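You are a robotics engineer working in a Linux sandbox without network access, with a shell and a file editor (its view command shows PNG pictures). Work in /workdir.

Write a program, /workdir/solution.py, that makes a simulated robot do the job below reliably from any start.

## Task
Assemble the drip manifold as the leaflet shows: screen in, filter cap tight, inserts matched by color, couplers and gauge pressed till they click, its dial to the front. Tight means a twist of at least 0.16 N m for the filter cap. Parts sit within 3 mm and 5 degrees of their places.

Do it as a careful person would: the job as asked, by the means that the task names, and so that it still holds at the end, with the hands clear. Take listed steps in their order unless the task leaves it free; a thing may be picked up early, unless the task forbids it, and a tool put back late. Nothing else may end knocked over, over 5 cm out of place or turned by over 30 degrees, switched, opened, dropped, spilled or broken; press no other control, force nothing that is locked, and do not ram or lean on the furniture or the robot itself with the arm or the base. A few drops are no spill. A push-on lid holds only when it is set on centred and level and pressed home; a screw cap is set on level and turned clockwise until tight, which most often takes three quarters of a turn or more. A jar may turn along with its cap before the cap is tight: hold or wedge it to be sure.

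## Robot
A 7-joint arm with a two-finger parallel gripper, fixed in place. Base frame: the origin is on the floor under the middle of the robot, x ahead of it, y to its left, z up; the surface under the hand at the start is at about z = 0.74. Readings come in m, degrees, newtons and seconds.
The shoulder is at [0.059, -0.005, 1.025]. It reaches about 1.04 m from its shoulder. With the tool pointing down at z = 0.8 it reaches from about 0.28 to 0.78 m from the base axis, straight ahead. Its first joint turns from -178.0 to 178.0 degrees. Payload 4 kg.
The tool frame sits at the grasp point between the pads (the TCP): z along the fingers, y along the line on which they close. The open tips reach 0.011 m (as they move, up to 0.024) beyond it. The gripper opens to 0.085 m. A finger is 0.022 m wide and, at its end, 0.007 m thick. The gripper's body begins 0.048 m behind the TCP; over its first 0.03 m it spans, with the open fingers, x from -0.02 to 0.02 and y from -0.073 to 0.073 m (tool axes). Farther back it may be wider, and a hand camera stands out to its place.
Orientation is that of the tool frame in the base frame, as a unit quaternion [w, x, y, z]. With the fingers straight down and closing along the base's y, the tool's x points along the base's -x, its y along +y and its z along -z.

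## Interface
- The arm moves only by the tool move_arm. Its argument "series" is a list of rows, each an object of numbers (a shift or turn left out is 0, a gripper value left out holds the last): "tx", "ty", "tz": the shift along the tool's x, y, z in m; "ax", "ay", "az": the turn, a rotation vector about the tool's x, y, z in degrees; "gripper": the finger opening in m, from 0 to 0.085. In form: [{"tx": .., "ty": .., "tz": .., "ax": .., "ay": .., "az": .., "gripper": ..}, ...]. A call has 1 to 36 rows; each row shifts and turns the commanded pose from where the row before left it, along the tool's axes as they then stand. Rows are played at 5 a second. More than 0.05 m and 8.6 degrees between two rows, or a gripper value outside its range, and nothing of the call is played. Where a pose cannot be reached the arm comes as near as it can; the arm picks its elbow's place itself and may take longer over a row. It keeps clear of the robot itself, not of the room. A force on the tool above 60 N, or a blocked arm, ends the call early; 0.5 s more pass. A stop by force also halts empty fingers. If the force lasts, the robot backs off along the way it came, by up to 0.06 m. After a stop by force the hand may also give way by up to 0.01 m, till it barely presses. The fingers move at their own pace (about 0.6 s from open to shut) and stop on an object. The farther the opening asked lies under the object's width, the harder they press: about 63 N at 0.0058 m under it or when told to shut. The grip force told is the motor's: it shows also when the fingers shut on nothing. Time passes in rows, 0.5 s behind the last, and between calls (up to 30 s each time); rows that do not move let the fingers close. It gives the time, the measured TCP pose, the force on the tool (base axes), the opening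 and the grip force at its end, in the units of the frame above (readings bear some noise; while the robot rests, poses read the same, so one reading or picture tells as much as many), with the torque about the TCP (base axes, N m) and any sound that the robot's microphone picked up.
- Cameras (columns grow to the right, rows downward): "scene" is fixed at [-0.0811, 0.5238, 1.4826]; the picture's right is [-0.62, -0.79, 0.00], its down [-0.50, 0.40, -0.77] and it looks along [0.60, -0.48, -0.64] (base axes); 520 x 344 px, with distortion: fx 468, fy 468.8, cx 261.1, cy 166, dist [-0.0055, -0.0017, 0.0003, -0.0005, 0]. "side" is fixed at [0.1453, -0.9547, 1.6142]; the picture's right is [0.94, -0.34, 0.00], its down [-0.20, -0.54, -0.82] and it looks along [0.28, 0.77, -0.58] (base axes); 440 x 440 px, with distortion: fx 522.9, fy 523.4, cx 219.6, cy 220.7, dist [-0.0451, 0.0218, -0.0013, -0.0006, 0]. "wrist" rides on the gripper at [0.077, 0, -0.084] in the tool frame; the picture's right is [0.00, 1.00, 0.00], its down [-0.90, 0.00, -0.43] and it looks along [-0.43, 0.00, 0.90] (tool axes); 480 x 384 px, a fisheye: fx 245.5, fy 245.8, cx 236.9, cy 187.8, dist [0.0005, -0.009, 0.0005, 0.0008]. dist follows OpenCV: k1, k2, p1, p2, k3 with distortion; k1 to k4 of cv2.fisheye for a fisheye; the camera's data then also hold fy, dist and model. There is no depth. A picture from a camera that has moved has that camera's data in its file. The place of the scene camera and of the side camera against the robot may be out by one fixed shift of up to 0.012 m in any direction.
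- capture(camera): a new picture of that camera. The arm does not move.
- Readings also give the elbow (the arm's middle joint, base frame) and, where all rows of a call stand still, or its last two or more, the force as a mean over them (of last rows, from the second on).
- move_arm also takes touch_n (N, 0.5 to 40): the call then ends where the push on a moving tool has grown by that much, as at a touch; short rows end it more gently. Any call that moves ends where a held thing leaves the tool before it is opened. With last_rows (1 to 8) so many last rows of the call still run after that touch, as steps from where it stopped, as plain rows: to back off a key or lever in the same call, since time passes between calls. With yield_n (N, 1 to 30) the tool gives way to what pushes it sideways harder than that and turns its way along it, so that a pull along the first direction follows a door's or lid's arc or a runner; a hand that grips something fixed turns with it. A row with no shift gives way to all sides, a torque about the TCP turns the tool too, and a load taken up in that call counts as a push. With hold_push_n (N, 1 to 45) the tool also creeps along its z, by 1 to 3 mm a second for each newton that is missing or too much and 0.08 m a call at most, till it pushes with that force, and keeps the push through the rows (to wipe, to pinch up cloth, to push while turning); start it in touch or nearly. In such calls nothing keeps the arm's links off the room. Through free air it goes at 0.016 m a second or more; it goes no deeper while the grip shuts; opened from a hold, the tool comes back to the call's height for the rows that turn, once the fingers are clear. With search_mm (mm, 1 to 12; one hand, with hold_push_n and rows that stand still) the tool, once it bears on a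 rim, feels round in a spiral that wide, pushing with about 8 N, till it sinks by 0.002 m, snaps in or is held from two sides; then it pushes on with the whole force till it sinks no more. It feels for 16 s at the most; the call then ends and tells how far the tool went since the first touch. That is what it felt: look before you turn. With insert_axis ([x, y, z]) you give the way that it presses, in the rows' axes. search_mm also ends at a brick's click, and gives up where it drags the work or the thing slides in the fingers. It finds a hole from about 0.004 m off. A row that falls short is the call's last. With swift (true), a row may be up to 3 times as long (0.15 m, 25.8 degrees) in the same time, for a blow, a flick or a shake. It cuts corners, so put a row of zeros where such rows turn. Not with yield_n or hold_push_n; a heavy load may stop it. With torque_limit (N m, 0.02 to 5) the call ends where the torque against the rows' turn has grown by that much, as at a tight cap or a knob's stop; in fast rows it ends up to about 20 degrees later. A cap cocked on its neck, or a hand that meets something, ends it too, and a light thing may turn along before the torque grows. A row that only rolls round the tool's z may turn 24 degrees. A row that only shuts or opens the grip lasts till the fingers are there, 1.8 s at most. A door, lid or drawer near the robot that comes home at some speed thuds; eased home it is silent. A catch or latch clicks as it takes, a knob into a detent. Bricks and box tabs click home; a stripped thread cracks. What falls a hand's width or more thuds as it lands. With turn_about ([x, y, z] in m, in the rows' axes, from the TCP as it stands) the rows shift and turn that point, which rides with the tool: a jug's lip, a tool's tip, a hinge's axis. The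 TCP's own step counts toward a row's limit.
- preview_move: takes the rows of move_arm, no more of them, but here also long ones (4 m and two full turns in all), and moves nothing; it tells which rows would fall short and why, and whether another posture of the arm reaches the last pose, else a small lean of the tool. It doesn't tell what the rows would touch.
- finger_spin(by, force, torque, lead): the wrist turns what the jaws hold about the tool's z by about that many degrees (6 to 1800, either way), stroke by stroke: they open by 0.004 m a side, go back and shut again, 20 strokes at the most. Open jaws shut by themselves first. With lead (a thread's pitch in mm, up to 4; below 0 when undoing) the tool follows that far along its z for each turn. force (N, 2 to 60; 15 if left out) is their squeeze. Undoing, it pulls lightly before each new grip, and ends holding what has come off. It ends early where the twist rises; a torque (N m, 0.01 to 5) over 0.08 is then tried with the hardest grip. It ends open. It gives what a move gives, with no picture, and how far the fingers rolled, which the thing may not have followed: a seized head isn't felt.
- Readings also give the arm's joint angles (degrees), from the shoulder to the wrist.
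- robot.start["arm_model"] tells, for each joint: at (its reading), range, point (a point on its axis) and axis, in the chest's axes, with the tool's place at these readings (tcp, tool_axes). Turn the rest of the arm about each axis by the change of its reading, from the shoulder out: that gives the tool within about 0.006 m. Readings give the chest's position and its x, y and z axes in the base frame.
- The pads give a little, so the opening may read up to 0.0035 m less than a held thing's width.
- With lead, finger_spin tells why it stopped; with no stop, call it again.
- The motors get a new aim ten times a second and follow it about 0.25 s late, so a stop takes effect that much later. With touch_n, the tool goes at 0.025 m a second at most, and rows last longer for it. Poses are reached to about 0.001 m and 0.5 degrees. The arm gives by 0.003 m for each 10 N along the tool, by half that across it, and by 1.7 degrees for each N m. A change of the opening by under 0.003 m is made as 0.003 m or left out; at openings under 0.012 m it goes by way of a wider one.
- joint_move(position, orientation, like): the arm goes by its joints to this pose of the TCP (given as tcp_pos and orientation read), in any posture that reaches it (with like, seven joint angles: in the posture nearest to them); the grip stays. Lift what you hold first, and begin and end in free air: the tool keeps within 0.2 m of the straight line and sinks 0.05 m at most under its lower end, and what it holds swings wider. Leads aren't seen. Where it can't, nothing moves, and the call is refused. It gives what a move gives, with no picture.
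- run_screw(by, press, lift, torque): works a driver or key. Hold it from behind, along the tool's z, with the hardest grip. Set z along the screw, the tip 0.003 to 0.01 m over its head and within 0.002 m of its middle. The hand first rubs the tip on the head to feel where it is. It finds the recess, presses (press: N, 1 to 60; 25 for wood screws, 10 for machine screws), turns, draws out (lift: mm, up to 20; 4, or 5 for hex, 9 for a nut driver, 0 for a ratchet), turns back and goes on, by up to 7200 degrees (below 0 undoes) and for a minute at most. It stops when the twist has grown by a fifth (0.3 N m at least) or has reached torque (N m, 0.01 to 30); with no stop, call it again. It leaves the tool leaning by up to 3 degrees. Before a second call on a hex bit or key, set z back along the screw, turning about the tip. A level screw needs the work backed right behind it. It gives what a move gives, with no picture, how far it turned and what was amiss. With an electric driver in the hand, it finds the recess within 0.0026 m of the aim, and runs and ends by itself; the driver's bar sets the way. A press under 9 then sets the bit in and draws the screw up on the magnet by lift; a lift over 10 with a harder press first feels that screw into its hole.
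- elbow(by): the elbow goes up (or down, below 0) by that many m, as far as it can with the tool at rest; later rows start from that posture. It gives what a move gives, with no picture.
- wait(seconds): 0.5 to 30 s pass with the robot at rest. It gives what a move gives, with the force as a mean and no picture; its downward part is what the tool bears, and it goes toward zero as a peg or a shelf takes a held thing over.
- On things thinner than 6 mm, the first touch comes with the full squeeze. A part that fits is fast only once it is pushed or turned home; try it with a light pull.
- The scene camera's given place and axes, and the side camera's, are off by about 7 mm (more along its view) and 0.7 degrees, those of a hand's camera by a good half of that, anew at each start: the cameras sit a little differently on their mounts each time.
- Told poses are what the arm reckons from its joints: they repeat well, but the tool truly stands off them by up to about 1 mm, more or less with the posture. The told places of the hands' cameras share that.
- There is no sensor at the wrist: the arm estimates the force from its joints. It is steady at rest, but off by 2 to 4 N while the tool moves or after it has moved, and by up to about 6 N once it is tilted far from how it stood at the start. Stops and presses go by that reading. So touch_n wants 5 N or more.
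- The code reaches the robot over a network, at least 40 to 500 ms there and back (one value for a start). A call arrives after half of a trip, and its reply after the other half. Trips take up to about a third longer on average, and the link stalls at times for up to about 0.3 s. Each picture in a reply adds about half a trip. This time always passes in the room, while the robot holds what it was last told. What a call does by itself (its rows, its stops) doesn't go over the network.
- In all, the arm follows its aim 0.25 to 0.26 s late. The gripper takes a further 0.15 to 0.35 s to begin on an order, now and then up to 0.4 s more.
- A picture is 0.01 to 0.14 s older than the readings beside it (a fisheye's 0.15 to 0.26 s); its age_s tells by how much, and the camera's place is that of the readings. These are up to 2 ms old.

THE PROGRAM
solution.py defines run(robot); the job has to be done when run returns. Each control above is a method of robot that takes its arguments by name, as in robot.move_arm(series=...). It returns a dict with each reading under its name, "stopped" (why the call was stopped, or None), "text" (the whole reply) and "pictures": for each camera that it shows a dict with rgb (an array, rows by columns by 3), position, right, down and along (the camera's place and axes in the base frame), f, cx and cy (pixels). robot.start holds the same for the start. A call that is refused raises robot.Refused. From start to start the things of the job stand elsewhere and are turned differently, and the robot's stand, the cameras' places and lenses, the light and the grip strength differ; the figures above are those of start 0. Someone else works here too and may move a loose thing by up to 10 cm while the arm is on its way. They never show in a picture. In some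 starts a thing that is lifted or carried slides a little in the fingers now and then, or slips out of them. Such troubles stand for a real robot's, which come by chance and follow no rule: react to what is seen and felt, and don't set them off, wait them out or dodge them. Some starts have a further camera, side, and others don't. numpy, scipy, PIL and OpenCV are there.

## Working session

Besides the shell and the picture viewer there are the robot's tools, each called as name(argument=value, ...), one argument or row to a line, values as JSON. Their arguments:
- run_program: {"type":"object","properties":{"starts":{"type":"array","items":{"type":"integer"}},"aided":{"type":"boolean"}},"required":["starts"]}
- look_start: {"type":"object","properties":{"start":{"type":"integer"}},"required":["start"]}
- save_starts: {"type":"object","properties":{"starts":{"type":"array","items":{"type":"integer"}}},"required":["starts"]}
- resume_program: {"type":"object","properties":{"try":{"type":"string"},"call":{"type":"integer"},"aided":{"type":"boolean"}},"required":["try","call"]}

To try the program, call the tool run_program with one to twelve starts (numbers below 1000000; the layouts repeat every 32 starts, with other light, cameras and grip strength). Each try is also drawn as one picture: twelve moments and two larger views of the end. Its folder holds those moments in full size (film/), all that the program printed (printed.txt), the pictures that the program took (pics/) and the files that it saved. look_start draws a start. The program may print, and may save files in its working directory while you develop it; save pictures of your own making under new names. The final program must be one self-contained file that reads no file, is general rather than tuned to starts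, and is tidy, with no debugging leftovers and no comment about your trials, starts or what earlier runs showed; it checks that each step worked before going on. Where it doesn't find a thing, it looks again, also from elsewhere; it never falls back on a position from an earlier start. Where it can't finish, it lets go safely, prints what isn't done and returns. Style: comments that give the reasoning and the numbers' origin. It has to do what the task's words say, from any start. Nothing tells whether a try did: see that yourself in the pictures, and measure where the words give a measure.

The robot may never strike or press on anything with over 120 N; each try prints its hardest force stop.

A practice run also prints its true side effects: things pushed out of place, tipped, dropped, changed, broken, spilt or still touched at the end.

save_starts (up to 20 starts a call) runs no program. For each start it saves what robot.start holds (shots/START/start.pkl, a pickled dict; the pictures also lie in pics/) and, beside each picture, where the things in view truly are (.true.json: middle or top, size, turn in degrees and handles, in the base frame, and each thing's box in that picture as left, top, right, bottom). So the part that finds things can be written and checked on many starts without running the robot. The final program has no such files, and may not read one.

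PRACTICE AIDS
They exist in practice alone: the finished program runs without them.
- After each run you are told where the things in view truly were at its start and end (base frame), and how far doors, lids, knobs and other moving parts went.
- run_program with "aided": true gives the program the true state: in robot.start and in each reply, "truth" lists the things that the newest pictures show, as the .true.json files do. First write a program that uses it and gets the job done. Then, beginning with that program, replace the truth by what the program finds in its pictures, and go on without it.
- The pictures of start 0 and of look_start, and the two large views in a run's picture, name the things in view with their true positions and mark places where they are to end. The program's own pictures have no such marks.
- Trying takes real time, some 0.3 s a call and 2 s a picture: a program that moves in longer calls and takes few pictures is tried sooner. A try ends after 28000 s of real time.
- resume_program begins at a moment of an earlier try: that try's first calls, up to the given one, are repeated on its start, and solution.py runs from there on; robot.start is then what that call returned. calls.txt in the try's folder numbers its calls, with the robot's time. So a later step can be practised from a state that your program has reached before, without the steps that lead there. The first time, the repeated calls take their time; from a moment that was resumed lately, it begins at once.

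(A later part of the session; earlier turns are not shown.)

```bash
cd /workdir; cat src/a_arm.py src/b_cam.py src/c_fit.py
```

```text
"""Assembles the drip manifold: filter screen, filter cap, three inserts, three couplers and the gauge, in that order.

The manifold and its parts are modelled as turned shapes. Colours tell where to start, and a fit of the models' outlines to
the edges in the hand camera's pictures gives their poses to about a millimetre. The manifold doubles as the target that
calibrates that camera. Each part is looked at before it is gripped, in the fingers, and in its port; a step counts as done
when it was felt or heard to be fast and a picture shows it at home. Lengths are in m and angles in degrees, unless noted.
"""
import copy
import functools
import itertools
import math

import cv2
import numpy as np
from scipy.spatial.transform import Rotation

# ---- Geometry and the arm's kinematics

X, Y, UP = np.eye(3)
WRIST_TO_TCP = 0.31  # from the sixth joint's axis, by the arm's model
MOST_STRETCH = 0.988  # leaves 9 mm, as that model is good to 6 mm


def turn(axis, degrees):
    return cv2.Rodrigues(np.asarray(axis, float) * math.radians(degrees))[0]


def rotvec(R):
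    return Rotation.from_matrix(R).as_rotvec()


def unit(v):
    return np.asarray(v, float) / np.linalg.norm(v)


def heading(degrees):
    return np.array([math.cos(math.radians(degrees)), math.sin(math.radians(degrees)), 0.0])


def bearing(v):
    return math.degrees(math.atan2(v[1], v[0]))


def wrap(degrees):
    return (degrees + 180.0) % 360.0 - 180.0


def hand(side, lean=0.0):
    """Tool axes with the jaws closing level and the camera on the bearing `side`.

    With a positive lean the wrist swings over to that bearing, so the camera comes down."""
    x = heading(side)
    return np.column_stack([x, np.cross(-UP, x), -UP]) @ turn(Y, -lean)


class Kinematics:
    """The arm as robot.start["arm_model"] describes it."""

    def __init__(self, start):
        model = start["arm_model"]
        chest, axes = np.array(start["chest position"]), np.array(start["chest axes"]).T
        self.at = np.array(model["at"])
        self.range = np.array(model["range"])
        self.points = chest + np.array(model["point"]) @ axes.T
        self.axes = np.array([unit(axes @ a) for a in model["axis"]])
        self.tcp = chest + axes @ model["tcp"]
        self.tool = axes @ np.array(model["tool_axes"]).T
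        self.shoulder = np.array([*self.points[0, :2], self.points[1, 2]])
        self.reach = sum(np.linalg.norm(self.points[j + 2] - self.points[j]) for j in (1, 3))

    def forward(self, q):
        """Tool position and axes, and each joint's point and axis."""
        R, t, points, axes = np.eye(3), np.zeros(3), [], []
        for point, axis, angle in zip(self.points, self.axes, q - self.at):
            points.append(R @ point + t)
            axes.append(R @ axis)
            step = turn(axis, angle)
            R, t = R @ step, t + R @ (point - step @ point)
        return R @ self.tcp + t, R @ self.tool, np.array(points), np.array(axes)

    def stretch(self, p, R):
        """The wrist's distance as a share of the arm's length; inf within 0.2 m of the first axis, where the stand is."""
        wrist = p - WRIST_TO_TCP * R[:, 2] - self.shoulder
        return np.linalg.norm(wrist) / self.reach if np.linalg.norm(wrist[:2]) > 0.2 else np.inf

    def solve(self, p, R, swivel):
        """Joint angles for a pose with the third joint (the elbow's swivel) at a given angle, or None."""
        wrist = p - WRIST_TO_TCP * R[:, 2] - self.shoulder
        q = np.array([bearing(wrist) + 0.6 * swivel, 35, swivel, 85, 0, 60, wrap(bearing(R[:, 0]) - bearing(wrist))])
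        free = [0, 1, 3, 4, 5, 6]
        for _ in range(30):
            here, tool, points, axes = self.forward(q)
            error = np.r_[p - here, 0.3 * rotvec(R @ tool.T)]
            if np.linalg.norm(error) < 2e-4:
                return wrap(q)
            J = np.vstack([np.cross(axes, here - points).T, 0.3 * axes.T])[:, free]
            step = np.degrees(np.linalg.solve(J.T @ J + 1e-4 * np.eye(6), J.T @ error))
            q[free] += step * min(1.0, 25.0 / np.abs(step).max())
        return None

    def posture(self, p, R):
        """Joint angles with room to spare, elbow up if possible, or None.

        Swivelling the elbow helps the last joint when the camera faces the robot. A wrist that is
        nearly straight (sixth joint under 15 degrees) can't follow straight lines."""
        for swivel in (0.0, 40.0, -40.0) if self.stretch(p, R) < MOST_STRETCH else ():
            q = self.solve(p, R, swivel)
            if q is None:
                return None
            room = np.minimum(q - self.range[:, 0], self.range[:, 1] - q)
            if room.min() > 5 and room[6] > 10 and q[5] > 15 and abs(q[4]) < 110:
                return q
        return None


# ---- Pictures

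# The hand camera's told place in the tool frame (columns: right, down, along).
MOUNT_AT = np.array([0.0769, 0.0, -0.0844])
MOUNT_AXES = np.column_stack([[0.0, 1.0, 0.0], unit([-0.9026, 0.0, -0.4304]), unit([-0.4304, 0.0, 0.9026])])

# What a pixel can look like. The coloured looks have a range of hue (degrees, in log colour against the table)
# and a least strength, which is low for green because the hose is dull.
LOOKS = PLAIN, DARK, VOID, LIGHT, RED, ORANGE, YELLOW, GREEN, BLUE = range(9)
HUES = {RED: (-30, 42, 0.5), ORANGE: (42, 69, 0.5), YELLOW: (69, 105, 0.5), GREEN: (145, 205, 0.3), BLUE: (220, 285, 0.5)}


class View:
    """One picture and its camera. `mount` (shift, rotation vector) corrects a hand camera's told place."""

    def __init__(self, picture, mount=None):
        self.rgb = picture["rgb"].astype(np.float32)
        self.opponent = self.rgb @ OPPONENT.T
        self.free = np.zeros(self.rgb.shape[:2], bool)
        self.free[3:-3, 3:-3] = True
        self.f = np.array([picture["f"], picture.get("fy", picture["f"])])
        self.centre = np.array([picture["cx"], picture["cy"]])
        self.dist = np.array(picture.get("dist", np.zeros(5)), float)
        self.fisheye = picture.get("model") == "fisheye"
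        if self.fisheye:  # its image circle ends 62 degrees off the axis
            rows, columns = np.indices(self.free.shape)
            self.free &= np.hypot(columns - self.centre[0], rows - self.centre[1]) < 1.06 * self.f[0]
        told = np.column_stack([picture["right"], picture["down"], picture["along"]])
        self.axes = Rotation.from_matrix(told).as_matrix()
        self.eye = np.array(picture["position"], float)
        self.tool = self.axes @ MOUNT_AXES.T
        self.tcp = self.eye - self.tool @ MOUNT_AT
        if mount is not None:
            self.remount(mount)
        self.looks = self.classify()

    def remount(self, mount):
        self.eye = self.tcp + self.tool @ (MOUNT_AT + mount[:3])
        self.axes = self.tool @ cv2.Rodrigues(np.array(mount[3:], float))[0] @ MOUNT_AXES

    def project(self, points):
        c = (np.asarray(points, float) - self.eye) @ self.axes
        k = self.dist
        if self.fisheye:
            across = np.maximum(np.hypot(c[..., 0], c[..., 1]), 1e-9)
            t = np.arctan2(across, c[..., 2])
            s = np.minimum(t * t, 2.5)
            xy = c[..., :2] * (t * (1 + s * (k[0] + s * (k[1] + s * (k[2] + s * k[3])))) / across)[..., None]
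        else:
            depth = np.maximum(c[..., 2], 1e-3)
            x, y = c[..., 0] / depth, c[..., 1] / depth
            s = np.minimum(x * x + y * y, 1.5)
            gain = 1 + s * (k[0] + s * (k[1] + s * k[4]))
            xy = np.stack([x * gain + 2 * k[2] * x * y + k[3] * (s + 2 * x * x),
                           y * gain + 2 * k[3] * x * y + k[2] * (s + 2 * y * y)], -1)
        return xy * self.f + self.centre

    def rays(self, pixels):
        xy = (np.asarray(pixels, float) - self.centre) / self.f
        seen = np.maximum(np.linalg.norm(xy, axis=-1), 1e-9)
        k, t = self.dist, seen
        for _ in range(6):
            s = t * t
            higher = k[2] + s * k[3] if self.fisheye else k[4]
            t = seen / (1 + s * (k[0] + s * (k[1] + s * higher)))
        t = t if self.fisheye else np.arctan(t)
        c = np.concatenate([xy * (np.sin(t) / seen)[..., None], np.cos(t)[..., None]], -1)
        return c @ self.axes.T

    def on_level(self, pixels, z):
        """Where the rays through these pixels meet the level plane at height z."""
        d = self.rays(pixels)
        return self.eye + d * ((z - self.eye[2]) / np.minimum(d[..., 2], -1e-3))[..., None]

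    def shows(self, pixels):
        """Which of these pixels lie in the picture and are not covered by the hand."""
        return self.at(self.free, pixels)

    def faces(self, point):
        """Whether it shows this point from above; at under 30 degrees, too much else gets in the way."""
        return bool(self.shows(self.project(point))) and unit(point - self.eye)[2] < -0.5

    def classify(self):
        """Each pixel's look, judged against the table so that exposure and colour cast drop out."""
        smooth = cv2.GaussianBlur(self.rgb, (0, 0), 0.7)
        rows, columns = smooth.shape[:2]
        grid = np.stack(np.meshgrid(np.arange(0, columns, 4), np.arange(0, rows, 4)), -1)
        colours = smooth[::4, ::4][self.rays(grid)[..., 2] < -0.45]
        # The table fills most of a downward view, and is brighter than the hand and the parts.
        brightness = colours.sum(1)
        low, high = np.percentile(brightness, [50, 85])
        table = np.median(colours[(brightness >= low) & (brightness <= high)], 0)
        r, g, b = np.moveaxis(np.log((smooth + 8) / (table + 8)), -1, 0)
        self.shade, self.warmth = (r + g + b) / 3, (r + g) / 2 - b
        looks = np.full((rows, columns), PLAIN)
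        looks[self.shade < -0.55] = DARK
        looks[self.shade < -2.0] = VOID  # black plastic reads down to -1.5, the inside of the cap about -2.5
        looks[(self.shade > -0.1) & (self.warmth < -0.06)] = LIGHT
        hue, strength = np.degrees(np.arctan2(self.warmth, r - g)), np.hypot(self.warmth, r - g)
        for look, (first, last, least) in HUES.items():
            looks[(strength > least) & ((hue - first) % 360 < last - first)] = look
        return looks

    def cover(self, hulls, margin=2):
        """Marks the pixels behind these convex sets of points as hidden."""
        hidden = np.zeros(self.free.shape, np.uint8)
        for points in hulls:
            cv2.fillConvexPoly(hidden, cv2.convexHull(np.round(self.project(points)).astype(np.int32)), 1)
        self.free = self.free & (cv2.dilate(hidden, np.ones((2 * margin + 1,) * 2, np.uint8)) == 0)

    def at(self, image, pixels):
        u, v = np.moveaxis(np.round(pixels).astype(int), -1, 0)
        return image[np.clip(v, 0, image.shape[0] - 1), np.clip(u, 0, image.shape[1] - 1)]

    def blobs(self, look):
        """Centre and area (px) of each patch with this look."""
        masks, found = [((self.looks == look) & self.free).astype(np.uint8)], []
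        if look == DARK:
            # Shadows keep the table's warm colour and black plastic doesn't. It runs into the grey plate at
            # some levels of darkness and falls apart at others, so several are tried.
            black = self.free & ((self.looks == VOID) | (self.looks == DARK) & (self.warmth < -0.04))
            masks = [cv2.morphologyEx((black & (self.shade < level)).astype(np.uint8), cv2.MORPH_OPEN, np.ones((4, 4)))
                     for level in (-0.6, -0.85, -1.1)]
        for mask in masks:
            _, _, stats, centres = cv2.connectedComponentsWithStats(mask)
            found += [(centre, area) for centre, area in zip(centres[1:], stats[1:, cv2.CC_STAT_AREA])
                      if area >= 6 and all(np.linalg.norm(centre - other) > 2 for other, _ in found)]
        return found


# ---- Shapes, and their fit to pictures

# Each surface's typical colour (RGB, with the table at "ground") and the looks that it may have.
# The screen's two yellow ends are separate patches in a picture, so each has a paint of its own.
UNCOLOURED = (PLAIN, DARK, VOID, LIGHT)
PAINTS = dict(
    ground=((140, 130, 112), UNCOLOURED), wood=((120, 95, 65), UNCOLOURED), plate=((92, 90, 88), UNCOLOURED),
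    grey=((115, 112, 115), UNCOLOURED), mesh=((125, 120, 120), UNCOLOURED), screw=((88, 68, 40), UNCOLOURED),
    white=((205, 195, 190), (LIGHT, PLAIN)), black=((45, 43, 43), (DARK,)), hole=((35, 33, 33), (DARK, VOID)),
    bore=((12, 12, 12), (DARK, VOID)), yellow=((190, 147, 27), (YELLOW,)), yellow_foot=((190, 147, 27), (YELLOW,)),
    orange=((150, 68, 25), (ORANGE,)), brass=((135, 90, 18), (YELLOW,)), brass_hole=((60, 35, 5), (YELLOW, DARK, VOID)),
    red=((160, 42, 38), (RED,)), green=((35, 125, 50), (GREEN,)), blue=((45, 75, 165), (BLUE,)))
PAINT = {name: i for i, name in enumerate(PAINTS)}
PAINT_LOOKS = np.array([[look in looks for look in LOOKS] for _, looks in PAINTS.values()])
# Brightness counts less, as shading changes it too; then red against green, and yellow against blue.
OPPONENT = np.array([[0.25, 0.25, 0.25], [0.71, -0.71, 0.0], [0.41, 0.41, -0.82]], np.float32)
PAINT_COLOURS = np.array([rgb for rgb, _ in PAINTS.values()], np.float32) @ OPPONENT.T


def frame_along(axis):
    """Axes whose z is `axis`; x is level where that decides anything."""
    z = unit(axis)
    x = unit(np.cross(UP, z)) if abs(z[2]) < 0.99 else unit(np.cross(Y, z))
    return np.column_stack([x, np.cross(z, x), z])


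class Block:
    """An obstacle: a box (three half sizes) or a cylinder about its own z (radius and half length)."""

    def __init__(self, R, centre, half):
        self.R, self.centre, self.half = R, np.asarray(centre, float), np.asarray(half, float)

    def distance(self, points):
        """From each point to its surface; below 0 inside."""
        x, y, z = np.abs(self.R.T @ (points - self.centre).T)
        beyond = [a - b for a, b in zip((x, y, z) if len(self.half) == 3 else (np.sqrt(x * x + y * y), z), self.half)]
        return np.sqrt(sum(np.maximum(a, 0) ** 2 for a in beyond)) + np.minimum(functools.reduce(np.maximum, beyond), 0)


class Solid:
    """A turned shape. Its profile lists (radius, height, paint of the stretch that starts there) in mm."""

    def __init__(self, profile, at=(0, 0, 0), axis=UP):
        self.r = np.array([p[0] for p in profile]) / 1000
        self.h = np.array([p[1] for p in profile]) / 1000
        self.paint = np.array([PAINT[p[2]] for p in profile[:-1]])
        self.at, self.axes = np.array(at) / 1000, frame_along(axis)

    def block(self, R, p):
        """The cylinder that encloses it, for a thing with the pose R, p."""
        middle = self.at + self.axes[:, 2] * (self.h.max() + self.h.min()) / 2
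        return Block(R @ self.axes, p + R @ middle, [self.r.max(), np.ptp(self.h) / 2])

    def cast(self, eye, rays):
        """Distance to the first surface along each ray (inf for a miss), and that surface's paint."""
        o, d = (eye - self.at) @ self.axes, (rays @ self.axes)[:, None, :]
        r, h, dr, dh = self.r[:-1], self.h[:-1], np.diff(self.r), np.diff(self.h)
        flat = np.abs(dh) < 1e-6
        with np.errstate(all="ignore"):
            slope = dr / np.where(flat, 1.0, dh)
            base, grow = r + slope * (o[2] - h), slope * d[..., 2]
            a = d[..., 0] ** 2 + d[..., 1] ** 2 - grow ** 2
            b = o[0] * d[..., 0] + o[1] * d[..., 1] - base * grow
            root = np.sqrt(b * b - a * (o[0] ** 2 + o[1] ** 2 - base ** 2))
            t = np.where(flat, (h - o[2]) / d[..., 2], np.stack([(-b - root) / a, (-b + root) / a]))
            radius = np.hypot(o[0] + t * d[..., 0], o[1] + t * d[..., 1])
            share = np.where(flat, (radius - r) / dr, (o[2] + t * d[..., 2] - h) / dh)
            t = np.where((share >= 0) & (share <= 1) & (t > 0), t, np.inf).min(0)
        return t.min(1), self.paint[t.argmin(1)]

    def lines(self, eye, spacing):
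        """Points and tangents on all rims and on the lines where the sides turn away from the eye."""
        o = (eye - self.at) @ self.axes
        points, tangents = [], []
        for r, h in zip(self.r, self.h):
            a = np.linspace(0, 2 * math.pi, int(2 * math.pi * r / spacing), endpoint=False)
            points.append(np.column_stack([r * np.cos(a), r * np.sin(a), np.full_like(a, h)]))
            tangents.append(np.column_stack([-np.sin(a), np.cos(a), 0 * a]))
        for r, h, dr, dh in zip(self.r, self.h, np.diff(self.r), np.diff(self.h)):
            cosine = (r + dr / dh * (o[2] - h)) / math.hypot(o[0], o[1]) if abs(dh) > 1e-6 else 2.0
            count = int(math.hypot(dr, dh) / spacing)
            for sign in (-1, 1) if abs(cosine) < 1 and count else ():
                a = math.atan2(o[1], o[0]) + sign * math.acos(cosine)
                out, share = np.array([math.cos(a), math.sin(a), 0.0]), (np.arange(count)[:, None] + 0.5) / count
                points.append((r + dr * share) * out + (h + dh * share) * UP)
                tangents.append(np.tile(unit(dr * out + dh * UP), (count, 1)))
        return np.vstack(points) @ self.axes.T + self.at, np.vstack(tangents) @ self.axes.T


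class Shape:
    """A thing made of turned shapes, seen against a `ground` paint."""

    def __init__(self, solids, ground="ground"):
        self.solids, self.ground = solids, PAINT[ground]
        self.skin = np.vstack([s.lines(s.at + s.axes[:, 0], 0.005)[0] for s in solids])

    def cast(self, eye, rays):
        depth, paint = np.full(len(rays), np.inf), np.full(len(rays), self.ground)
        for solid in self.solids:
            t, p = solid.cast(eye, rays)
            depth, paint = np.minimum(t, depth), np.where(t < depth, p, paint)
        return depth, paint

    def paints(self, view, R, p, pixels):
        return self.cast((view.eye - p) @ R, view.rays(pixels) @ R)[1]

    def render(self, view, R, p):
        """The pixels that it covers (of a grid of about 28 by 28), their paints and the area of one grid cell."""
        corners = view.project(self.skin @ R.T + p)
        low, high = corners.min(0), corners.max(0)
        step = max(0.7, math.sqrt(np.prod(high - low)) / 28)
        pixels = np.stack(np.meshgrid(*(np.arange(a + step / 2, b, step) for a, b in zip(low, high))), -1).reshape(-1, 2)
        paints = self.paints(view, R, p, pixels)
        return pixels[paints != self.ground], paints[paints != self.ground], step * step

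    def match(self, view, R, p):
        """How well the picture's colours bear it out (0 to 1); 0 if less than half of it is in view."""
        pixels, paints, _ = self.render(view, R, p)
        shown = view.shows(pixels)
        if shown.sum() <= 0.5 * len(shown):
            return 0.0
        pixels, paints = pixels[shown], paints[shown]
        right = PAINT_LOOKS[paints, view.at(view.looks, pixels)]
        # Every paint has to be right, a small one nearly as much as a large one.
        kinds, counts = np.unique(paints, return_counts=True)
        shares = [0.1 + 0.9 * right[paints == kind].mean() for kind in kinds]
        return float(np.exp(np.average(np.log(shares), weights=np.sqrt(counts))))

    def outline(self, view, R, p):
        """The visible borders between paints: points (own frame), pixels, normals and the step in colour."""
        eye = (view.eye - p) @ R
        parts = [s.lines(eye, 2.0 * np.linalg.norm(eye - s.at) / view.f[0]) for s in self.solids]
        points, tangents = np.vstack([a for a, _ in parts]), np.vstack([b for _, b in parts])
        pixels = view.project(points @ R.T + p)
        along = view.project((points + 1e-4 * tangents) @ R.T + p) - pixels
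        normals = along[:, ::-1] * [1, -1] / np.maximum(np.linalg.norm(along, axis=1), 1e-9)[:, None]
        distance = np.linalg.norm(points - eye, axis=1)
        keep = view.shows(pixels) & (self.cast(eye, (points - eye) / distance[:, None])[0] > distance - 5e-4)
        points, pixels, normals = points[keep], pixels[keep], normals[keep]
        # A border counts where the paints differ right at it and each lasts for 1.5 px, the width of the blur.
        far_in, near_in, near_out, far_out = (self.paints(view, R, p, pixels + k * normals) for k in (-1.5, -0.15, 0.15, 1.5))
        step = PAINT_COLOURS[far_out] - PAINT_COLOURS[far_in]
        keep = (far_in == near_in) & (far_out == near_out) & (np.linalg.norm(step, axis=1) > 15)
        return points[keep], pixels[keep], normals[keep], step[keep]


def sample(image, pixels):
    pixels = np.asarray(pixels, np.float32)
    flat = pixels.reshape(-1, 1, 2) if pixels.ndim == 2 else pixels
    out = cv2.remap(image, flat[..., 0], flat[..., 1], cv2.INTER_CUBIC, borderMode=cv2.BORDER_REPLICATE)
    return out.reshape(pixels.shape[:-1] + image.shape[2:])


def find_edges(view, pixels, normals, step, reach):
    """Offset of the expected colour step along each normal (px), and its contrast as a share of the typical one."""
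    if not len(pixels):
        return np.zeros(0), np.zeros(0)
    offsets = np.arange(-reach - 1.5, reach + 1.51, 0.5)
    size = np.linalg.norm(step, axis=1)
    colours = sample(view.opponent, pixels[:, None] + offsets[:, None] * normals[:, None])
    profile = np.einsum("nkc,nc->nk", colours, step / size[:, None] ** 2)
    # In the hand's shadow all steps are smaller: scale by the brighter side, against the typical table.
    profile *= np.clip(PAINT_COLOURS[0, 0] / np.maximum(colours[..., 0].max(1), 1.0), 0.7, 2.5)[:, None]
    rise, offsets = profile[:, 4:] - profile[:, :-4], offsets[2:-2]
    best = 1 + np.argmax(rise[:, 1:-1] * np.exp(-0.5 * (offsets[1:-1] / reach) ** 2), axis=1)
    before, peak, after = (rise[np.arange(len(rise)), best + k] for k in (-1, 0, 1))
    bend = np.minimum(before - 2 * peak + after, -1e-6)
    between = 0.5 * (before - after) / bend
    return offsets[best] + 0.5 * np.clip(between, -1, 1), np.where(np.abs(between) <= 1, np.maximum(peak, 0), 0)


def fit_edges(sights, x, spread, reaches=(8, 5, 3, 2, 2)):
    """Least squares of outlines against the pictures' edges, starting at x and held to it within `spread`.

    sights(x) lists (shape, view, axes, position). Returns x and the share of the outlines that lies on an edge."""
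    start, x, spread = np.array(x, float), np.array(x, float), np.array(spread, float)
    agree = 0.0
    for reach in reaches:
        found = []
        for shape, view, R, p in sights(x):
            points, pixels, normals, step = shape.outline(view, R, p)
            offset, contrast = find_edges(view, pixels, normals, step, reach)
            found.append((points, normals, pixels + offset[:, None] * normals, contrast))
        contrast = np.concatenate([f[3] for f in found])
        if len(contrast) < 8:
            return x, 0.0

        def misses(y):
            return np.concatenate([((view.project(points @ R.T + p) - edge) * normals).sum(1)
                                   for (_, view, R, p), (points, normals, edge, _) in zip(sights(y), found)])

        miss = misses(x)
        J = np.column_stack([(misses(x + 0.01 * d) - miss) / 0.01 for d in np.diag(spread)])
        move, left = np.zeros(len(x)), miss
        for tolerance in (reach, reach / 2, reach / 4, reach / 4):
            weight = np.minimum(contrast / 0.4, 1) ** 2 / (1 + (left / tolerance) ** 2) ** 2
            move = -np.linalg.solve(J.T @ (J * weight[:, None]) + np.eye(len(x)), J.T @ (weight * miss) + (x - start) / spread)
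            left = miss + J @ move
        x = x + move * spread
        agree = float(np.mean((np.abs(left) < 1.0) & (contrast > 0.12)))
    return x, agree
```

```bash
cd /workdir; cat src/d_things.py src/e_see.py
```

```text
# ---- The parts, the manifold and the hand

UPRIGHT, LYING = np.eye(3), turn(X, -90)


def cylinder(radius, low, high, paint):
    return [(0, low, paint), (radius, low, paint), (radius, high, paint), (0, high, paint)]


def above(height, profile):
    """The stretch of a profile that stands out of a hole which is this deep."""
    kept = [point for point in profile if point[1] > height]
    radius, _, paint = profile[-len(kept) - 1]
    return Solid([(radius, height, paint)] + kept)


class Rest:
    """A way to lie: the part's axes, the height of its middle (mm), what shows of it, and whether its turn matters."""

    def __init__(self, R, height, shape, turns=False):
        self.R, self.height, self.shape, self.turns = R, height / 1000, shape, turns
        self.lies = abs(R[2, 2]) < 0.5


class Kind:
    """A sort of part. Its frame has the origin at the foot and z toward the top. Sizes come in mm.

    proud: what shows of it in its port. keys: the paints that it is spotted by. width: across the grip.
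    holds: where on the axis the pads may bear, the best first. mouth, seat, home: the foot's height over the table
    where it meets its port, where it rests in it loosely, and where it ends. reversible: both ends are alike."""

    def __init__(self, name, solids, proud, keys, length, width, holds, mouth, seat, home, reversible=False):
        self.name, self.shape, self.keys, self.reversible = name, Shape(solids), keys, reversible
        self.length, self.width, self.holds = length / 1000, width / 1000, np.array(holds) / 1000
        self.mouth, self.seat, self.home = mouth / 1000, seat / 1000, home / 1000
        self.standing, self.lying = Rest(UPRIGHT, length / 2, self.shape), Rest(LYING, width / 2, self.shape, turns=True)
        self.in_port = Rest(UPRIGHT, seat + length / 2, Shape(proud or solids, "plate"))
        self.in_holder, self.rests = None, [self.standing, self.lying]
        self.stages = [self.standing, self.lying]  # how it may be laid down for a new grip


# The profiles were measured in close-ups from several sides, the depths by touch.
SCREEN_PROFILE = [
    (0, 0, "yellow_foot"), (11, 0, "yellow_foot"), (12.9, 2.4, "yellow_foot"), (12.9, 8.5, "yellow_foot"), (12.2, 8.5, "mesh"),
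    (12.2, 61.5, "yellow"), (12.9, 61.5, "yellow"), (12.9, 67.6, "yellow"), (11, 70, "yellow"), (0, 70, "")]
SCREEN = Kind("filter screen", [Solid(SCREEN_PROFILE)], [above(46, SCREEN_PROFILE)], ["yellow"],
              length=70, width=26, holds=[62], mouth=78, seat=32, home=32, reversible=True)
CAP = Kind("filter cap", [Solid([
    (0, 36, "bore"), (20.3, 36, "bore"), (20.3, 0, "black"), (24, 0, "black"), (23.9, 30.3, "black"), (22.1, 37.5, "black"),
    (20.8, 40.7, "black"), (14, 44, "black"), (0, 44, "")])],
    None, ["black"], length=44, width=48, holds=[20], mouth=78, seat=72.8, home=64)
CAP.rests.append(Rest(turn(X, 180), 22, CAP.shape))
COUPLER = Kind("hose coupler", [Solid([
    (0, 18, "orange"), (12.5, 18, "orange"), (12.5, 0, "orange"), (16.9, 0, "orange"), (16.9, 24.5, "black"),
    (15.3, 24.5, "black"), (15.3, 37.1, "black"), (12.4, 40.8, "black"), (3.8, 41.8, "black"), (3.8, 46.6, "black"),
    (4.7, 48.9, "black"), (3.5, 56.1, "black"), (0, 56.1, "")])],
    None, ["orange"], length=56, width=33.5, holds=[16], mouth=92, seat=59.5, home=58)

# The gauge's dial faces its own -y, so that it sits on the manifold with the manifold's axes.
GAUGE_TOP = [
    Solid([(0, -10, "black"), (20.8, -10, "black"), (20.8, 10, "black"), (18.1, 10.1, "white"), (0, 10.1, "")], (0, 0, 50.2), -Y),
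    Solid([(6, 16, "brass"), (9.4, 16, "brass"), (9.4, 23, "brass"), (5, 23, "black"), (5, 30, "")])]
GAUGE = Kind("pressure gauge", GAUGE_TOP + [Solid(cylinder(6.3, 0, 16, "brass"))], GAUGE_TOP, ["white", "black"],
             length=71, width=42, holds=[50], mouth=68, seat=53, home=52)
# The holder is 22 mm high; the gauge stands 6 mm over the table in it and the inserts 5 mm.
GAUGE.in_holder, GAUGE.in_port.turns = Rest(UPRIGHT, 6 + 35.5, Shape(GAUGE_TOP, "wood"), turns=True), True
# Out of it, the gauge lies on its back, on its face, or on its rim with the stem sloping down by 16 degrees.
GAUGE.rests = [GAUGE.in_holder] + [Rest(turn(X, slope) @ LYING @ turn(UP, roll), height, GAUGE.shape, turns=True)
                                   for roll, slope, height in ((0, 0, 10), (180, 0, 10), (90, 16, 16.5), (-90, 16, 16.5))]
GAUGE.stages = GAUGE.rests[1:3]


def insert(c):
    profile = [(0, 0, "hole"), (1.75, 0, c), (5.5, 0, c), (6.9, 2, c), (6.9, 29.8, c), (5.5, 32, c),
               (1.75, 32, "hole"), (0, 32, "")]
    kind = Kind(c + " insert", [Solid(profile)], [above(17.5, profile)], [c],
                length=32, width=14, holds=[26, 16], mouth=78, seat=60, home=60, reversible=True)
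    kind.in_holder = Rest(UPRIGHT, 5 + 16, Shape([above(17, profile)], "wood"))
    kind.rests.insert(0, kind.in_holder)
    return kind


INSERTS = {colour: insert(colour) for colour in ("red", "green", "blue")}

# The manifold's frame: origin on the table under the plate's middle, x from the filter to the outlets, -y to the front.
INLET_X, FILTER_X, GAUGE_X, OUTLETS_X, COLLAR_HEIGHT = -0.187, -0.125, -0.045, (0.03, 0.095, 0.16), 0.055


def manifold_solids(colours):
    solids = [
        Solid([(24, 10, "grey"), (24, 64, "grey"), (20, 64, "grey"), (20, 78, "grey"), (14.5, 78, "hole"),
               (14.5, 32, "hole"), (0, 32, "")], 1000 * FILTER_X * X),
        Solid([(11.8, 38, "brass"), (11.8, 68, "brass"), (7, 68, "brass_hole"), (7, 48, "brass_hole"), (0, 48, "")],
              1000 * GAUGE_X * X),
        Solid([(12.5, -175, "grey"), (12.5, -140, "")], (0, 0, 32.5), X),
        Solid([(12.5, -110, "grey"), (12.5, 195, "")], (0, 0, 32.5), X),
        Solid(cylinder(17, -199.7, -174, "brass"), (0, 0, 32.5), X)]
    for x, c in zip(OUTLETS_X, colours):
        solids.append(Solid(cylinder(17.9, 49, 58, c), 1000 * x * X))
        solids.append(Solid([(12, 58, "grey"), (12, 75.8, "grey"), (10.5, 77.3, "grey"), (7.2, 77.3, "hole"), (7.2, 60, "hole"),
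                             (0, 60, "")], 1000 * x * X))
    return solids + [Solid([(3.5, 10.6, "screw"), (0, 10.6, "")], (x, y, 0)) for x in (-189.6, 189.6) for y in (-35, 35)]


def prism(outline, half_x, spacing=0.007):
    """Points throughout a four-cornered (y, z) outline in mm that is drawn out along x."""
    a, b, c, d = np.array(outline) / 1000
    x = np.array(half_x if np.ndim(half_x) else (-half_x, half_x)) / 1000
    counts = [2 + int(size / spacing) for size in (np.linalg.norm(b - a), np.linalg.norm(d - a), x[1] - x[0])]
    s, t, u = np.meshgrid(*(np.linspace(0, 1, n) for n in counts))
    surface = (s % 1 == 0) | (t % 1 == 0) | (u % 1 == 0)
    s, t, u = (w[surface][:, None] for w in (s, t, u))
    return np.hstack([x[0] + u * (x[1] - x[0]), (1 - t) * (a + s * (b - a)) + t * (d + s * (c - d))])


def fingertip(opening):
    """How far the tips reach past the TCP: the fingers swing on 57.5 mm links (11 mm open, 24 mm shut)."""
    return math.sqrt(0.0575 ** 2 - (opening / 2 - 0.0057) ** 2) - 0.033


def fingers(opening):
    """Convex point sets (tool frame) for each finger's pad, knuckle and two links, and for the palm."""
    y, z = 500 * opening, 1000 * fingertip(opening)
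    one = [prism([(y, z), (y + 7, z), (y + 13, z - 38), (y, z - 38)], 11, 0.005),
           prism([(y + 2, z - 37), (y + 31, z - 43), (y + 31, z - 57), (y + 2, z - 52)], 13.5),
           prism([(y + 1, z - 41), (y + 14, z - 41), (20, -81), (6, -75)], 19.5),
           prism([(y + 19, z - 45), (y + 32, z - 47), (69, -92), (55, -90)], 19.5)]
    return one + [points * [1, -1, 1] for points in one] + [prism([(-40, -64), (40, -64), (40, -90), (-40, -90)], 30, 0.01)]


# Behind the fingers, as the fixed cameras show it: the gripper's base and wrist, the hand camera,
# the housing above that camera, and a small box opposite.
HAND_BODY = np.vstack([
    prism([(-38, -88), (38, -88), (42, -330), (-42, -330)], 42, 0.016),
    prism([(-15, -74), (15, -74), (15, -112), (-15, -112)], (62, 104), 0.01),
    prism([(-48, -130), (48, -130), (48, -175), (-48, -175)], (40, 88), 0.014),
    prism([(-22, -84), (22, -84), (22, -132), (-22, -132)], (-63, -40), 0.01)])


class Part:
    """A loose part as it rests: the place of its middle, its turn about the vertical and, if it leans on something, its slope."""

    def __init__(self, kind, rest, middle, yaw=0.0, slope=0.0, score=0.0):
        self.kind, self.rest, self.middle, self.yaw, self.slope = kind, rest, np.array(middle, float), yaw, slope
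        self.R = turn(UP, yaw) @ turn(X, slope) @ rest.R
        self.p = self.middle - self.R[:, 2] * kind.length / 2
        self.score = score

    def moved(self, dx, dy, dz=0.0, yaw=0.0, slope=0.0):
        return Part(self.kind, self.rest, self.middle + [dx, dy, dz], self.yaw + yaw, self.slope + slope, self.score)

    def readings(self):
        """Itself and, if it lies and either end may serve as its foot, the same part the other way round."""
        return [self, self.moved(0, 0, 0, 180, -2 * self.slope)] if self.kind.reversible and self.rest.lies else [self]

    def sight(self, view):
        return self.rest.shape, view, self.R, self.p

    def match(self, view):
        return self.rest.shape.match(view, self.R, self.p)

    def skin(self):
        return self.kind.shape.skin @ self.R.T + self.p

    def blocks(self):
        return [solid.block(self.R, self.p) for solid in self.kind.shape.solids]

    def fits_between(self, blocks):
        """Blocks are wider than what they enclose, so it may reach 8 mm into one."""
        return all(block.distance(self.middle) > 0.003 and block.distance(self.skin()).min() > -0.008 for block in blocks)


class Manifold:
    """The manifold's pose, the order of its collars' colours and the parts that are on it."""

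    def __init__(self, p, yaw, colours):
        self.p, self.yaw, self.colours = np.array(p, float), yaw, colours
        self.R = turn(UP, yaw)
        self.shape = Shape(manifold_solids(colours), "plate")

    def at(self, p, yaw):
        other = copy.copy(self)
        other.p, other.yaw, other.R = np.array(p, float), yaw, turn(UP, yaw)
        return other

    def point(self, x, y, z):
        return self.p + self.R @ [x, y, z]

    def add(self, kind, x):
        for solid in kind.shape.solids:
            placed = copy.copy(solid)
            placed.at = solid.at + [x, 0, kind.home]
            self.shape.solids.append(placed)

    def plate(self):
        return Block(self.R, self.point(0, 0, 0.005), [0.21, 0.05, 0.0055])

    def blocks(self):
        return [self.plate()] + [solid.block(self.R, self.p) for solid in self.shape.solids if solid.r.max() > 0.005]


# ---- Finding things

def rough_manifold(view, table):
    """The manifold to about 2 cm from one picture: three collars in an evenly spaced row, brass at one end."""
    def places(look, height):
        found = [(view.on_level(centre, table + height), area) for centre, area in view.blobs(look)]
        # From 40 mm2, as half of a collar is hidden by its outlet, to a little over a whole collar.
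        return [p for p, area in found if 4e-5 < area * (np.linalg.norm(p - view.eye) / view.f[0]) ** 2 < 1.6e-3]

    collars = {colour: places(PAINTS[colour][1][0], COLLAR_HEIGHT) for colour in INSERTS}
    brass, pitch = places(YELLOW, COLLAR_HEIGHT), OUTLETS_X[1] - OUTLETS_X[0]
    best, least = None, 0.04
    for colours in itertools.permutations(collars):
        for first, middle, last in itertools.product(*(collars[c] for c in colours)):
            along = unit(last - first + 1e-9)
            miss = np.linalg.norm(middle - along * pitch - first) + np.linalg.norm(middle + along * pitch - last)
            for x in (GAUGE_X, INLET_X):
                expected = middle + along * (x - OUTLETS_X[1])
                miss += min([np.linalg.norm(p - expected) for p in brass] + [0.09]) / 4
            if miss < least:
                origin = (first + middle + last) / 3 - along * OUTLETS_X[1] - COLLAR_HEIGHT * UP
                best, least = (origin, bearing(along), colours), miss
    return best and Manifold(*best)


def calibrate(manifold, views, mount, reaches, doubt=1.0):
    """Fits the manifold's pose and the hand camera's mount together. Returns both and the edges' agreement."""
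    def sights(x):
        for view in views:
            view.remount(x[4:])
        return [(manifold.shape, view, turn(UP, x[3]), x[:3]) for view in views]

    # The mount is told to within about 4 mm and 0.4 degrees; `doubt` is the share of that which is still open.
    spread = [0.01, 0.01, 0.005, 2.0] + [0.004 * doubt] * 3 + [0.007 * doubt] * 3
    x, agree = fit_edges(sights, np.r_[manifold.p, manifold.yaw, mount], spread, reaches)
    sights(x)
    return manifold.at(x[:3], x[3]), x[4:], agree


def port_shift(manifold, x, view):
    """How far this picture shows a port off its known place, as the told pose errs by a millimetre with the posture.

    None if the manifold isn't there."""
    pivot = manifold.point(x, 0, 0.07)

    def sights(y):
        R = cv2.Rodrigues(y[3:])[0]
        return [(manifold.shape, view, R @ manifold.R, pivot + y[:3] + R @ (manifold.p - pivot))]

    y, agree = fit_edges(sights, np.zeros(6), [0.001] * 3 + [0.002] * 3, (4, 3, 2, 2))
    return y[:3] if agree > 0.35 else None


def refine(part, views, reaches, across=0.004, up=0.0005, slope=1e-3):
    """The part's place fitted to these pictures; its score joins the match of colours and of edges."""
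    spread = [across, across, up, 10.0 if part.rest.turns else 1e-3, slope]
    x, agree = fit_edges(lambda x: [part.moved(*x).sight(view) for view in views], np.zeros(5), spread, reaches)
    part = part.moved(*x)
    part.score = agree * np.mean([part.match(view) for view in views])
    return part


def spot(kind, view, bench):
    """Guesses for parts of this kind: each patch of a key colour, tried in every way that it can lie."""
    found = []
    for key, centre, area in [(PAINT[key], *blob) for key in kind.keys for blob in view.blobs(PAINTS[key][1][0])]:
        ground = view.on_level(centre, bench.table + kind.width / 2)
        # The patch covers between a tenth of the part's cross-section and a little more than its side.
        size = area * (np.linalg.norm(ground - view.eye) / view.f[0]) ** 2
        if not (bench.plausible(ground) and 0.1 * kind.width ** 2 < size < 1.6 * kind.width * kind.length):
            continue
        for rest in kind.rests:
            guesses = []
            for yaw in range(0, 360, 20) if rest.turns else [0]:
                level = bench.table + rest.height
                part = Part(kind, rest, view.on_level(centre, level), yaw)
                pixels, paints, cell = rest.shape.render(view, part.R, part.p)
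                pixels = pixels[(paints == key) | (paints == PAINT["bore"])]
                if 0.4 * area < len(pixels) * cell < 2.5 * area:
                    part = part.moved(*(part.middle - view.on_level(pixels.mean(0), level)))
                    guesses.append((part.match(view), part))
            match, part = max(guesses, key=lambda guess: guess[0], default=(0, None))
            if match > 0.55:
                found.append(refine(part, [view], (4, 2, 2)))
    return [part for part in found if part.score > 0.3]


def triangulate(guess, source, views, bench):
    """A guess from one picture, fitted to two. A dropped part may lie on the plate or the holder, or lean on either."""
    def fit(part, count, reaches, **freedom):
        return refine(part, sorted(views, key=part.match)[-count:], reaches, **freedom)

    def resting(slope, floor):
        """The guess at this slope, slid along its line of sight till its lowest point is at this height."""
        part = guess.moved(0, 0, slope=slope)
        level = part.middle[2] + floor - part.skin()[:, 2].min()
        return part.moved(*(source.on_level(source.project(part.middle), level) - part.middle))

    def gap(part):
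        return min(box.distance(part.skin()).min() for box in bench.supports())

    def merit(part):
        return part.score + 40 * min(gap(part) + 0.001, 0)  # nothing sinks into a box; a millimetre is error

    flat = fit(guess, 2, (3, 2, 2))
    if guess.rest is guess.kind.in_holder or gap(flat) > 0.01:
        return flat
    # Two pictures can leave the height open, so a third helps to decide.
    rivals = [fit(part, 3, (5, 3, 2, 2)) for box in bench.supports() for part in [resting(0, box.centre[2] + box.half[2])]
              if box.distance(np.array([*part.middle[:2], box.centre[2]])) < 0]
    slopes = [resting(slope, bench.table) for slope in (-40, -20, 20, 40) if guess.rest.lies]
    slopes = [fit(part, 3, (5, 3, 2, 2), up=0.002, slope=6.0) for part in slopes if abs(gap(part)) < 0.006]
    best = max(rivals + [part for part in slopes if gap(part) < 0.003], key=merit, default=None)
    return best if best and merit(best) > merit(fit(flat, 3, (2,))) + 0.03 else flat


def reconsider(part, views, table):
    """The best of all turns and ways to lie on this spot. Highlights on black plastic can mislead the first guess."""
    pair = sorted(views, key=part.match)[-2:]
    rivals = [Part(part.kind, rest, [*part.middle[:2], table + rest.height], yaw)
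              for rest in part.kind.rests for yaw in range(0, 360, 30 if rest.turns else 360)]
    best = max((refine(rival, pair, (5, 3, 2, 2)) for rival in rivals if rival.match(pair[1]) > 0.4),
               key=lambda rival: rival.score, default=part)
    return best if best.score > part.score + 0.1 else part


def detect(kinds, views, bench):
    """The loose parts that these pictures bear out best, at most one for each entry of `kinds`."""
    guesses = [(part, view) for kind in dict.fromkeys(kinds) for view in views for part in spot(kind, view, bench)]
    tried, ranked = [], []
    for guess, source in sorted(guesses, key=lambda entry: -entry[0].score):
        if any(guess.rest is other.rest and np.abs(guess.p - other.p).max() < 0.006 and abs(wrap(guess.yaw - other.yaw)) < 30
               for other in tried):
            continue
        tried.append(guess)
        # Two pictures have to agree, which a print on the leaflet or a wrong way of lying can't bring about.
        showing = [view for view in views if view.faces(guess.middle)]
        if len(showing) >= 2:
            part = triangulate(guess, source, showing, bench)
            # Rivals for one spot are ranked by all pictures. The usual way to stand wins a near tie,
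            # as a cap looks much the same either way up.
            rank = part.score / 2 + np.mean([part.match(view) for view in showing]) + 0.06 * (part.rest is part.kind.rests[0])
            ranked.append((rank, part, showing))
    wanted, taken, found = list(kinds), bench.manifold.blocks(), []
    for _, part, showing in sorted(ranked, key=lambda entry: -entry[0]):
        if part.kind in wanted and part.score > 0.25 and part.fits_between(taken):
            part = part if part.score > 0.6 else reconsider(part, showing, bench.table)
            if part.score > 0.35 and part.fits_between(taken) and bench.plausible(part.middle):
                wanted.remove(part.kind)
                taken += part.blocks()
                found.append(part)
    return found


def find_leaflet(views, manifold):
    """The leaflet as blocks: an A3 sheet that leans back by 27 degrees, sought behind the manifold."""
    width, height, lean = 0.42, 0.297, turn(X, -27)
    rim = np.array([(s * width / 2, 0, t * height, s, 0, 0) for s in (-1, 1) for t in np.linspace(0.05, 0.95, 10)]
                   + [(s * width / 2, 0, t * height, 0, 0, 2 * t - 1) for t in (0, 1) for s in np.linspace(-0.9, 0.9, 12)])
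    inside, outside = ((rim[:, :3] + k * rim[:, 3:]) @ lean.T for k in (-0.008, 0.012))
    papers = [cv2.GaussianBlur(np.clip(0.5 * view.shade - 3 * view.warmth, 0, 0.5), (0, 0), 1.5) for view in views]

    def contrast(poses):
        total = np.zeros(len(poses))
        R = np.array([manifold.R @ turn(UP, yaw) for yaw in poses[:, 2]])
        foot = manifold.p + poses[:, :2] @ manifold.R[:, :2].T
        for view, paper in zip(views, papers):
            a, b = (view.project(np.einsum("nij,kj->nki", R, points) + foot[:, None]) for points in (inside, outside))
            total += ((view.at(paper, a) - view.at(paper, b)) * (view.shows(a) & view.shows(b))).sum(1)
        best = np.argmax(total)
        return poses[best], R[best], foot[best]

    def grid(centre, halves, steps):
        return np.array(list(itertools.product(*(np.arange(c - h, c + h + s / 2, s) for c, h, s in zip(centre, halves, steps)))))

    rough = contrast(grid((0.05, 0.22, 0), (0.25, 0.15, 30), (0.0125, 0.0125, 3)))[0]
    _, R, foot = contrast(grid(rough, (0.015, 0.015, 3), (0.003, 0.003, 1)))
    # 10 mm are added all round for the error of this search; the prop behind the sheet is 0.19 m deep.
    sheet = Block(R @ lean, foot + R @ lean @ [0, 0, height / 2], [width / 2 + 0.01, 0.012, height / 2 + 0.01])
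    return [sheet, Block(R, foot + R @ [0, 0.13, 0.06], [width / 2 + 0.01, 0.07, 0.06])]


def find_hose(views, manifold):
    """The coil of hose as a block (0.33 m across, 0.085 m high): the ring that most pictures show as green."""
    steps = np.arange(-0.8, 0.8, 0.01)
    cells = np.stack([*np.meshgrid(steps, steps), np.full((len(steps),) * 2, 0.05)], -1) + manifold.p
    green = np.zeros(cells.shape[:2], np.float32)
    for view in views:
        pixels = view.project(cells)
        green += view.shows(pixels) & (view.at(view.looks, pixels) == GREEN)
    ring = np.abs(np.hypot(*np.mgrid[-17:18, -17:18]) - 14) < 2.5
    votes = cv2.filter2D(green, -1, (ring / ring.sum()).astype(np.float32), borderType=cv2.BORDER_CONSTANT)
    best = np.unravel_index(np.argmax(votes), votes.shape)
    return [Block(np.eye(3), cells[best] - 0.007 * UP, [0.175, 0.045])] if votes[best] > 0.3 else []
```

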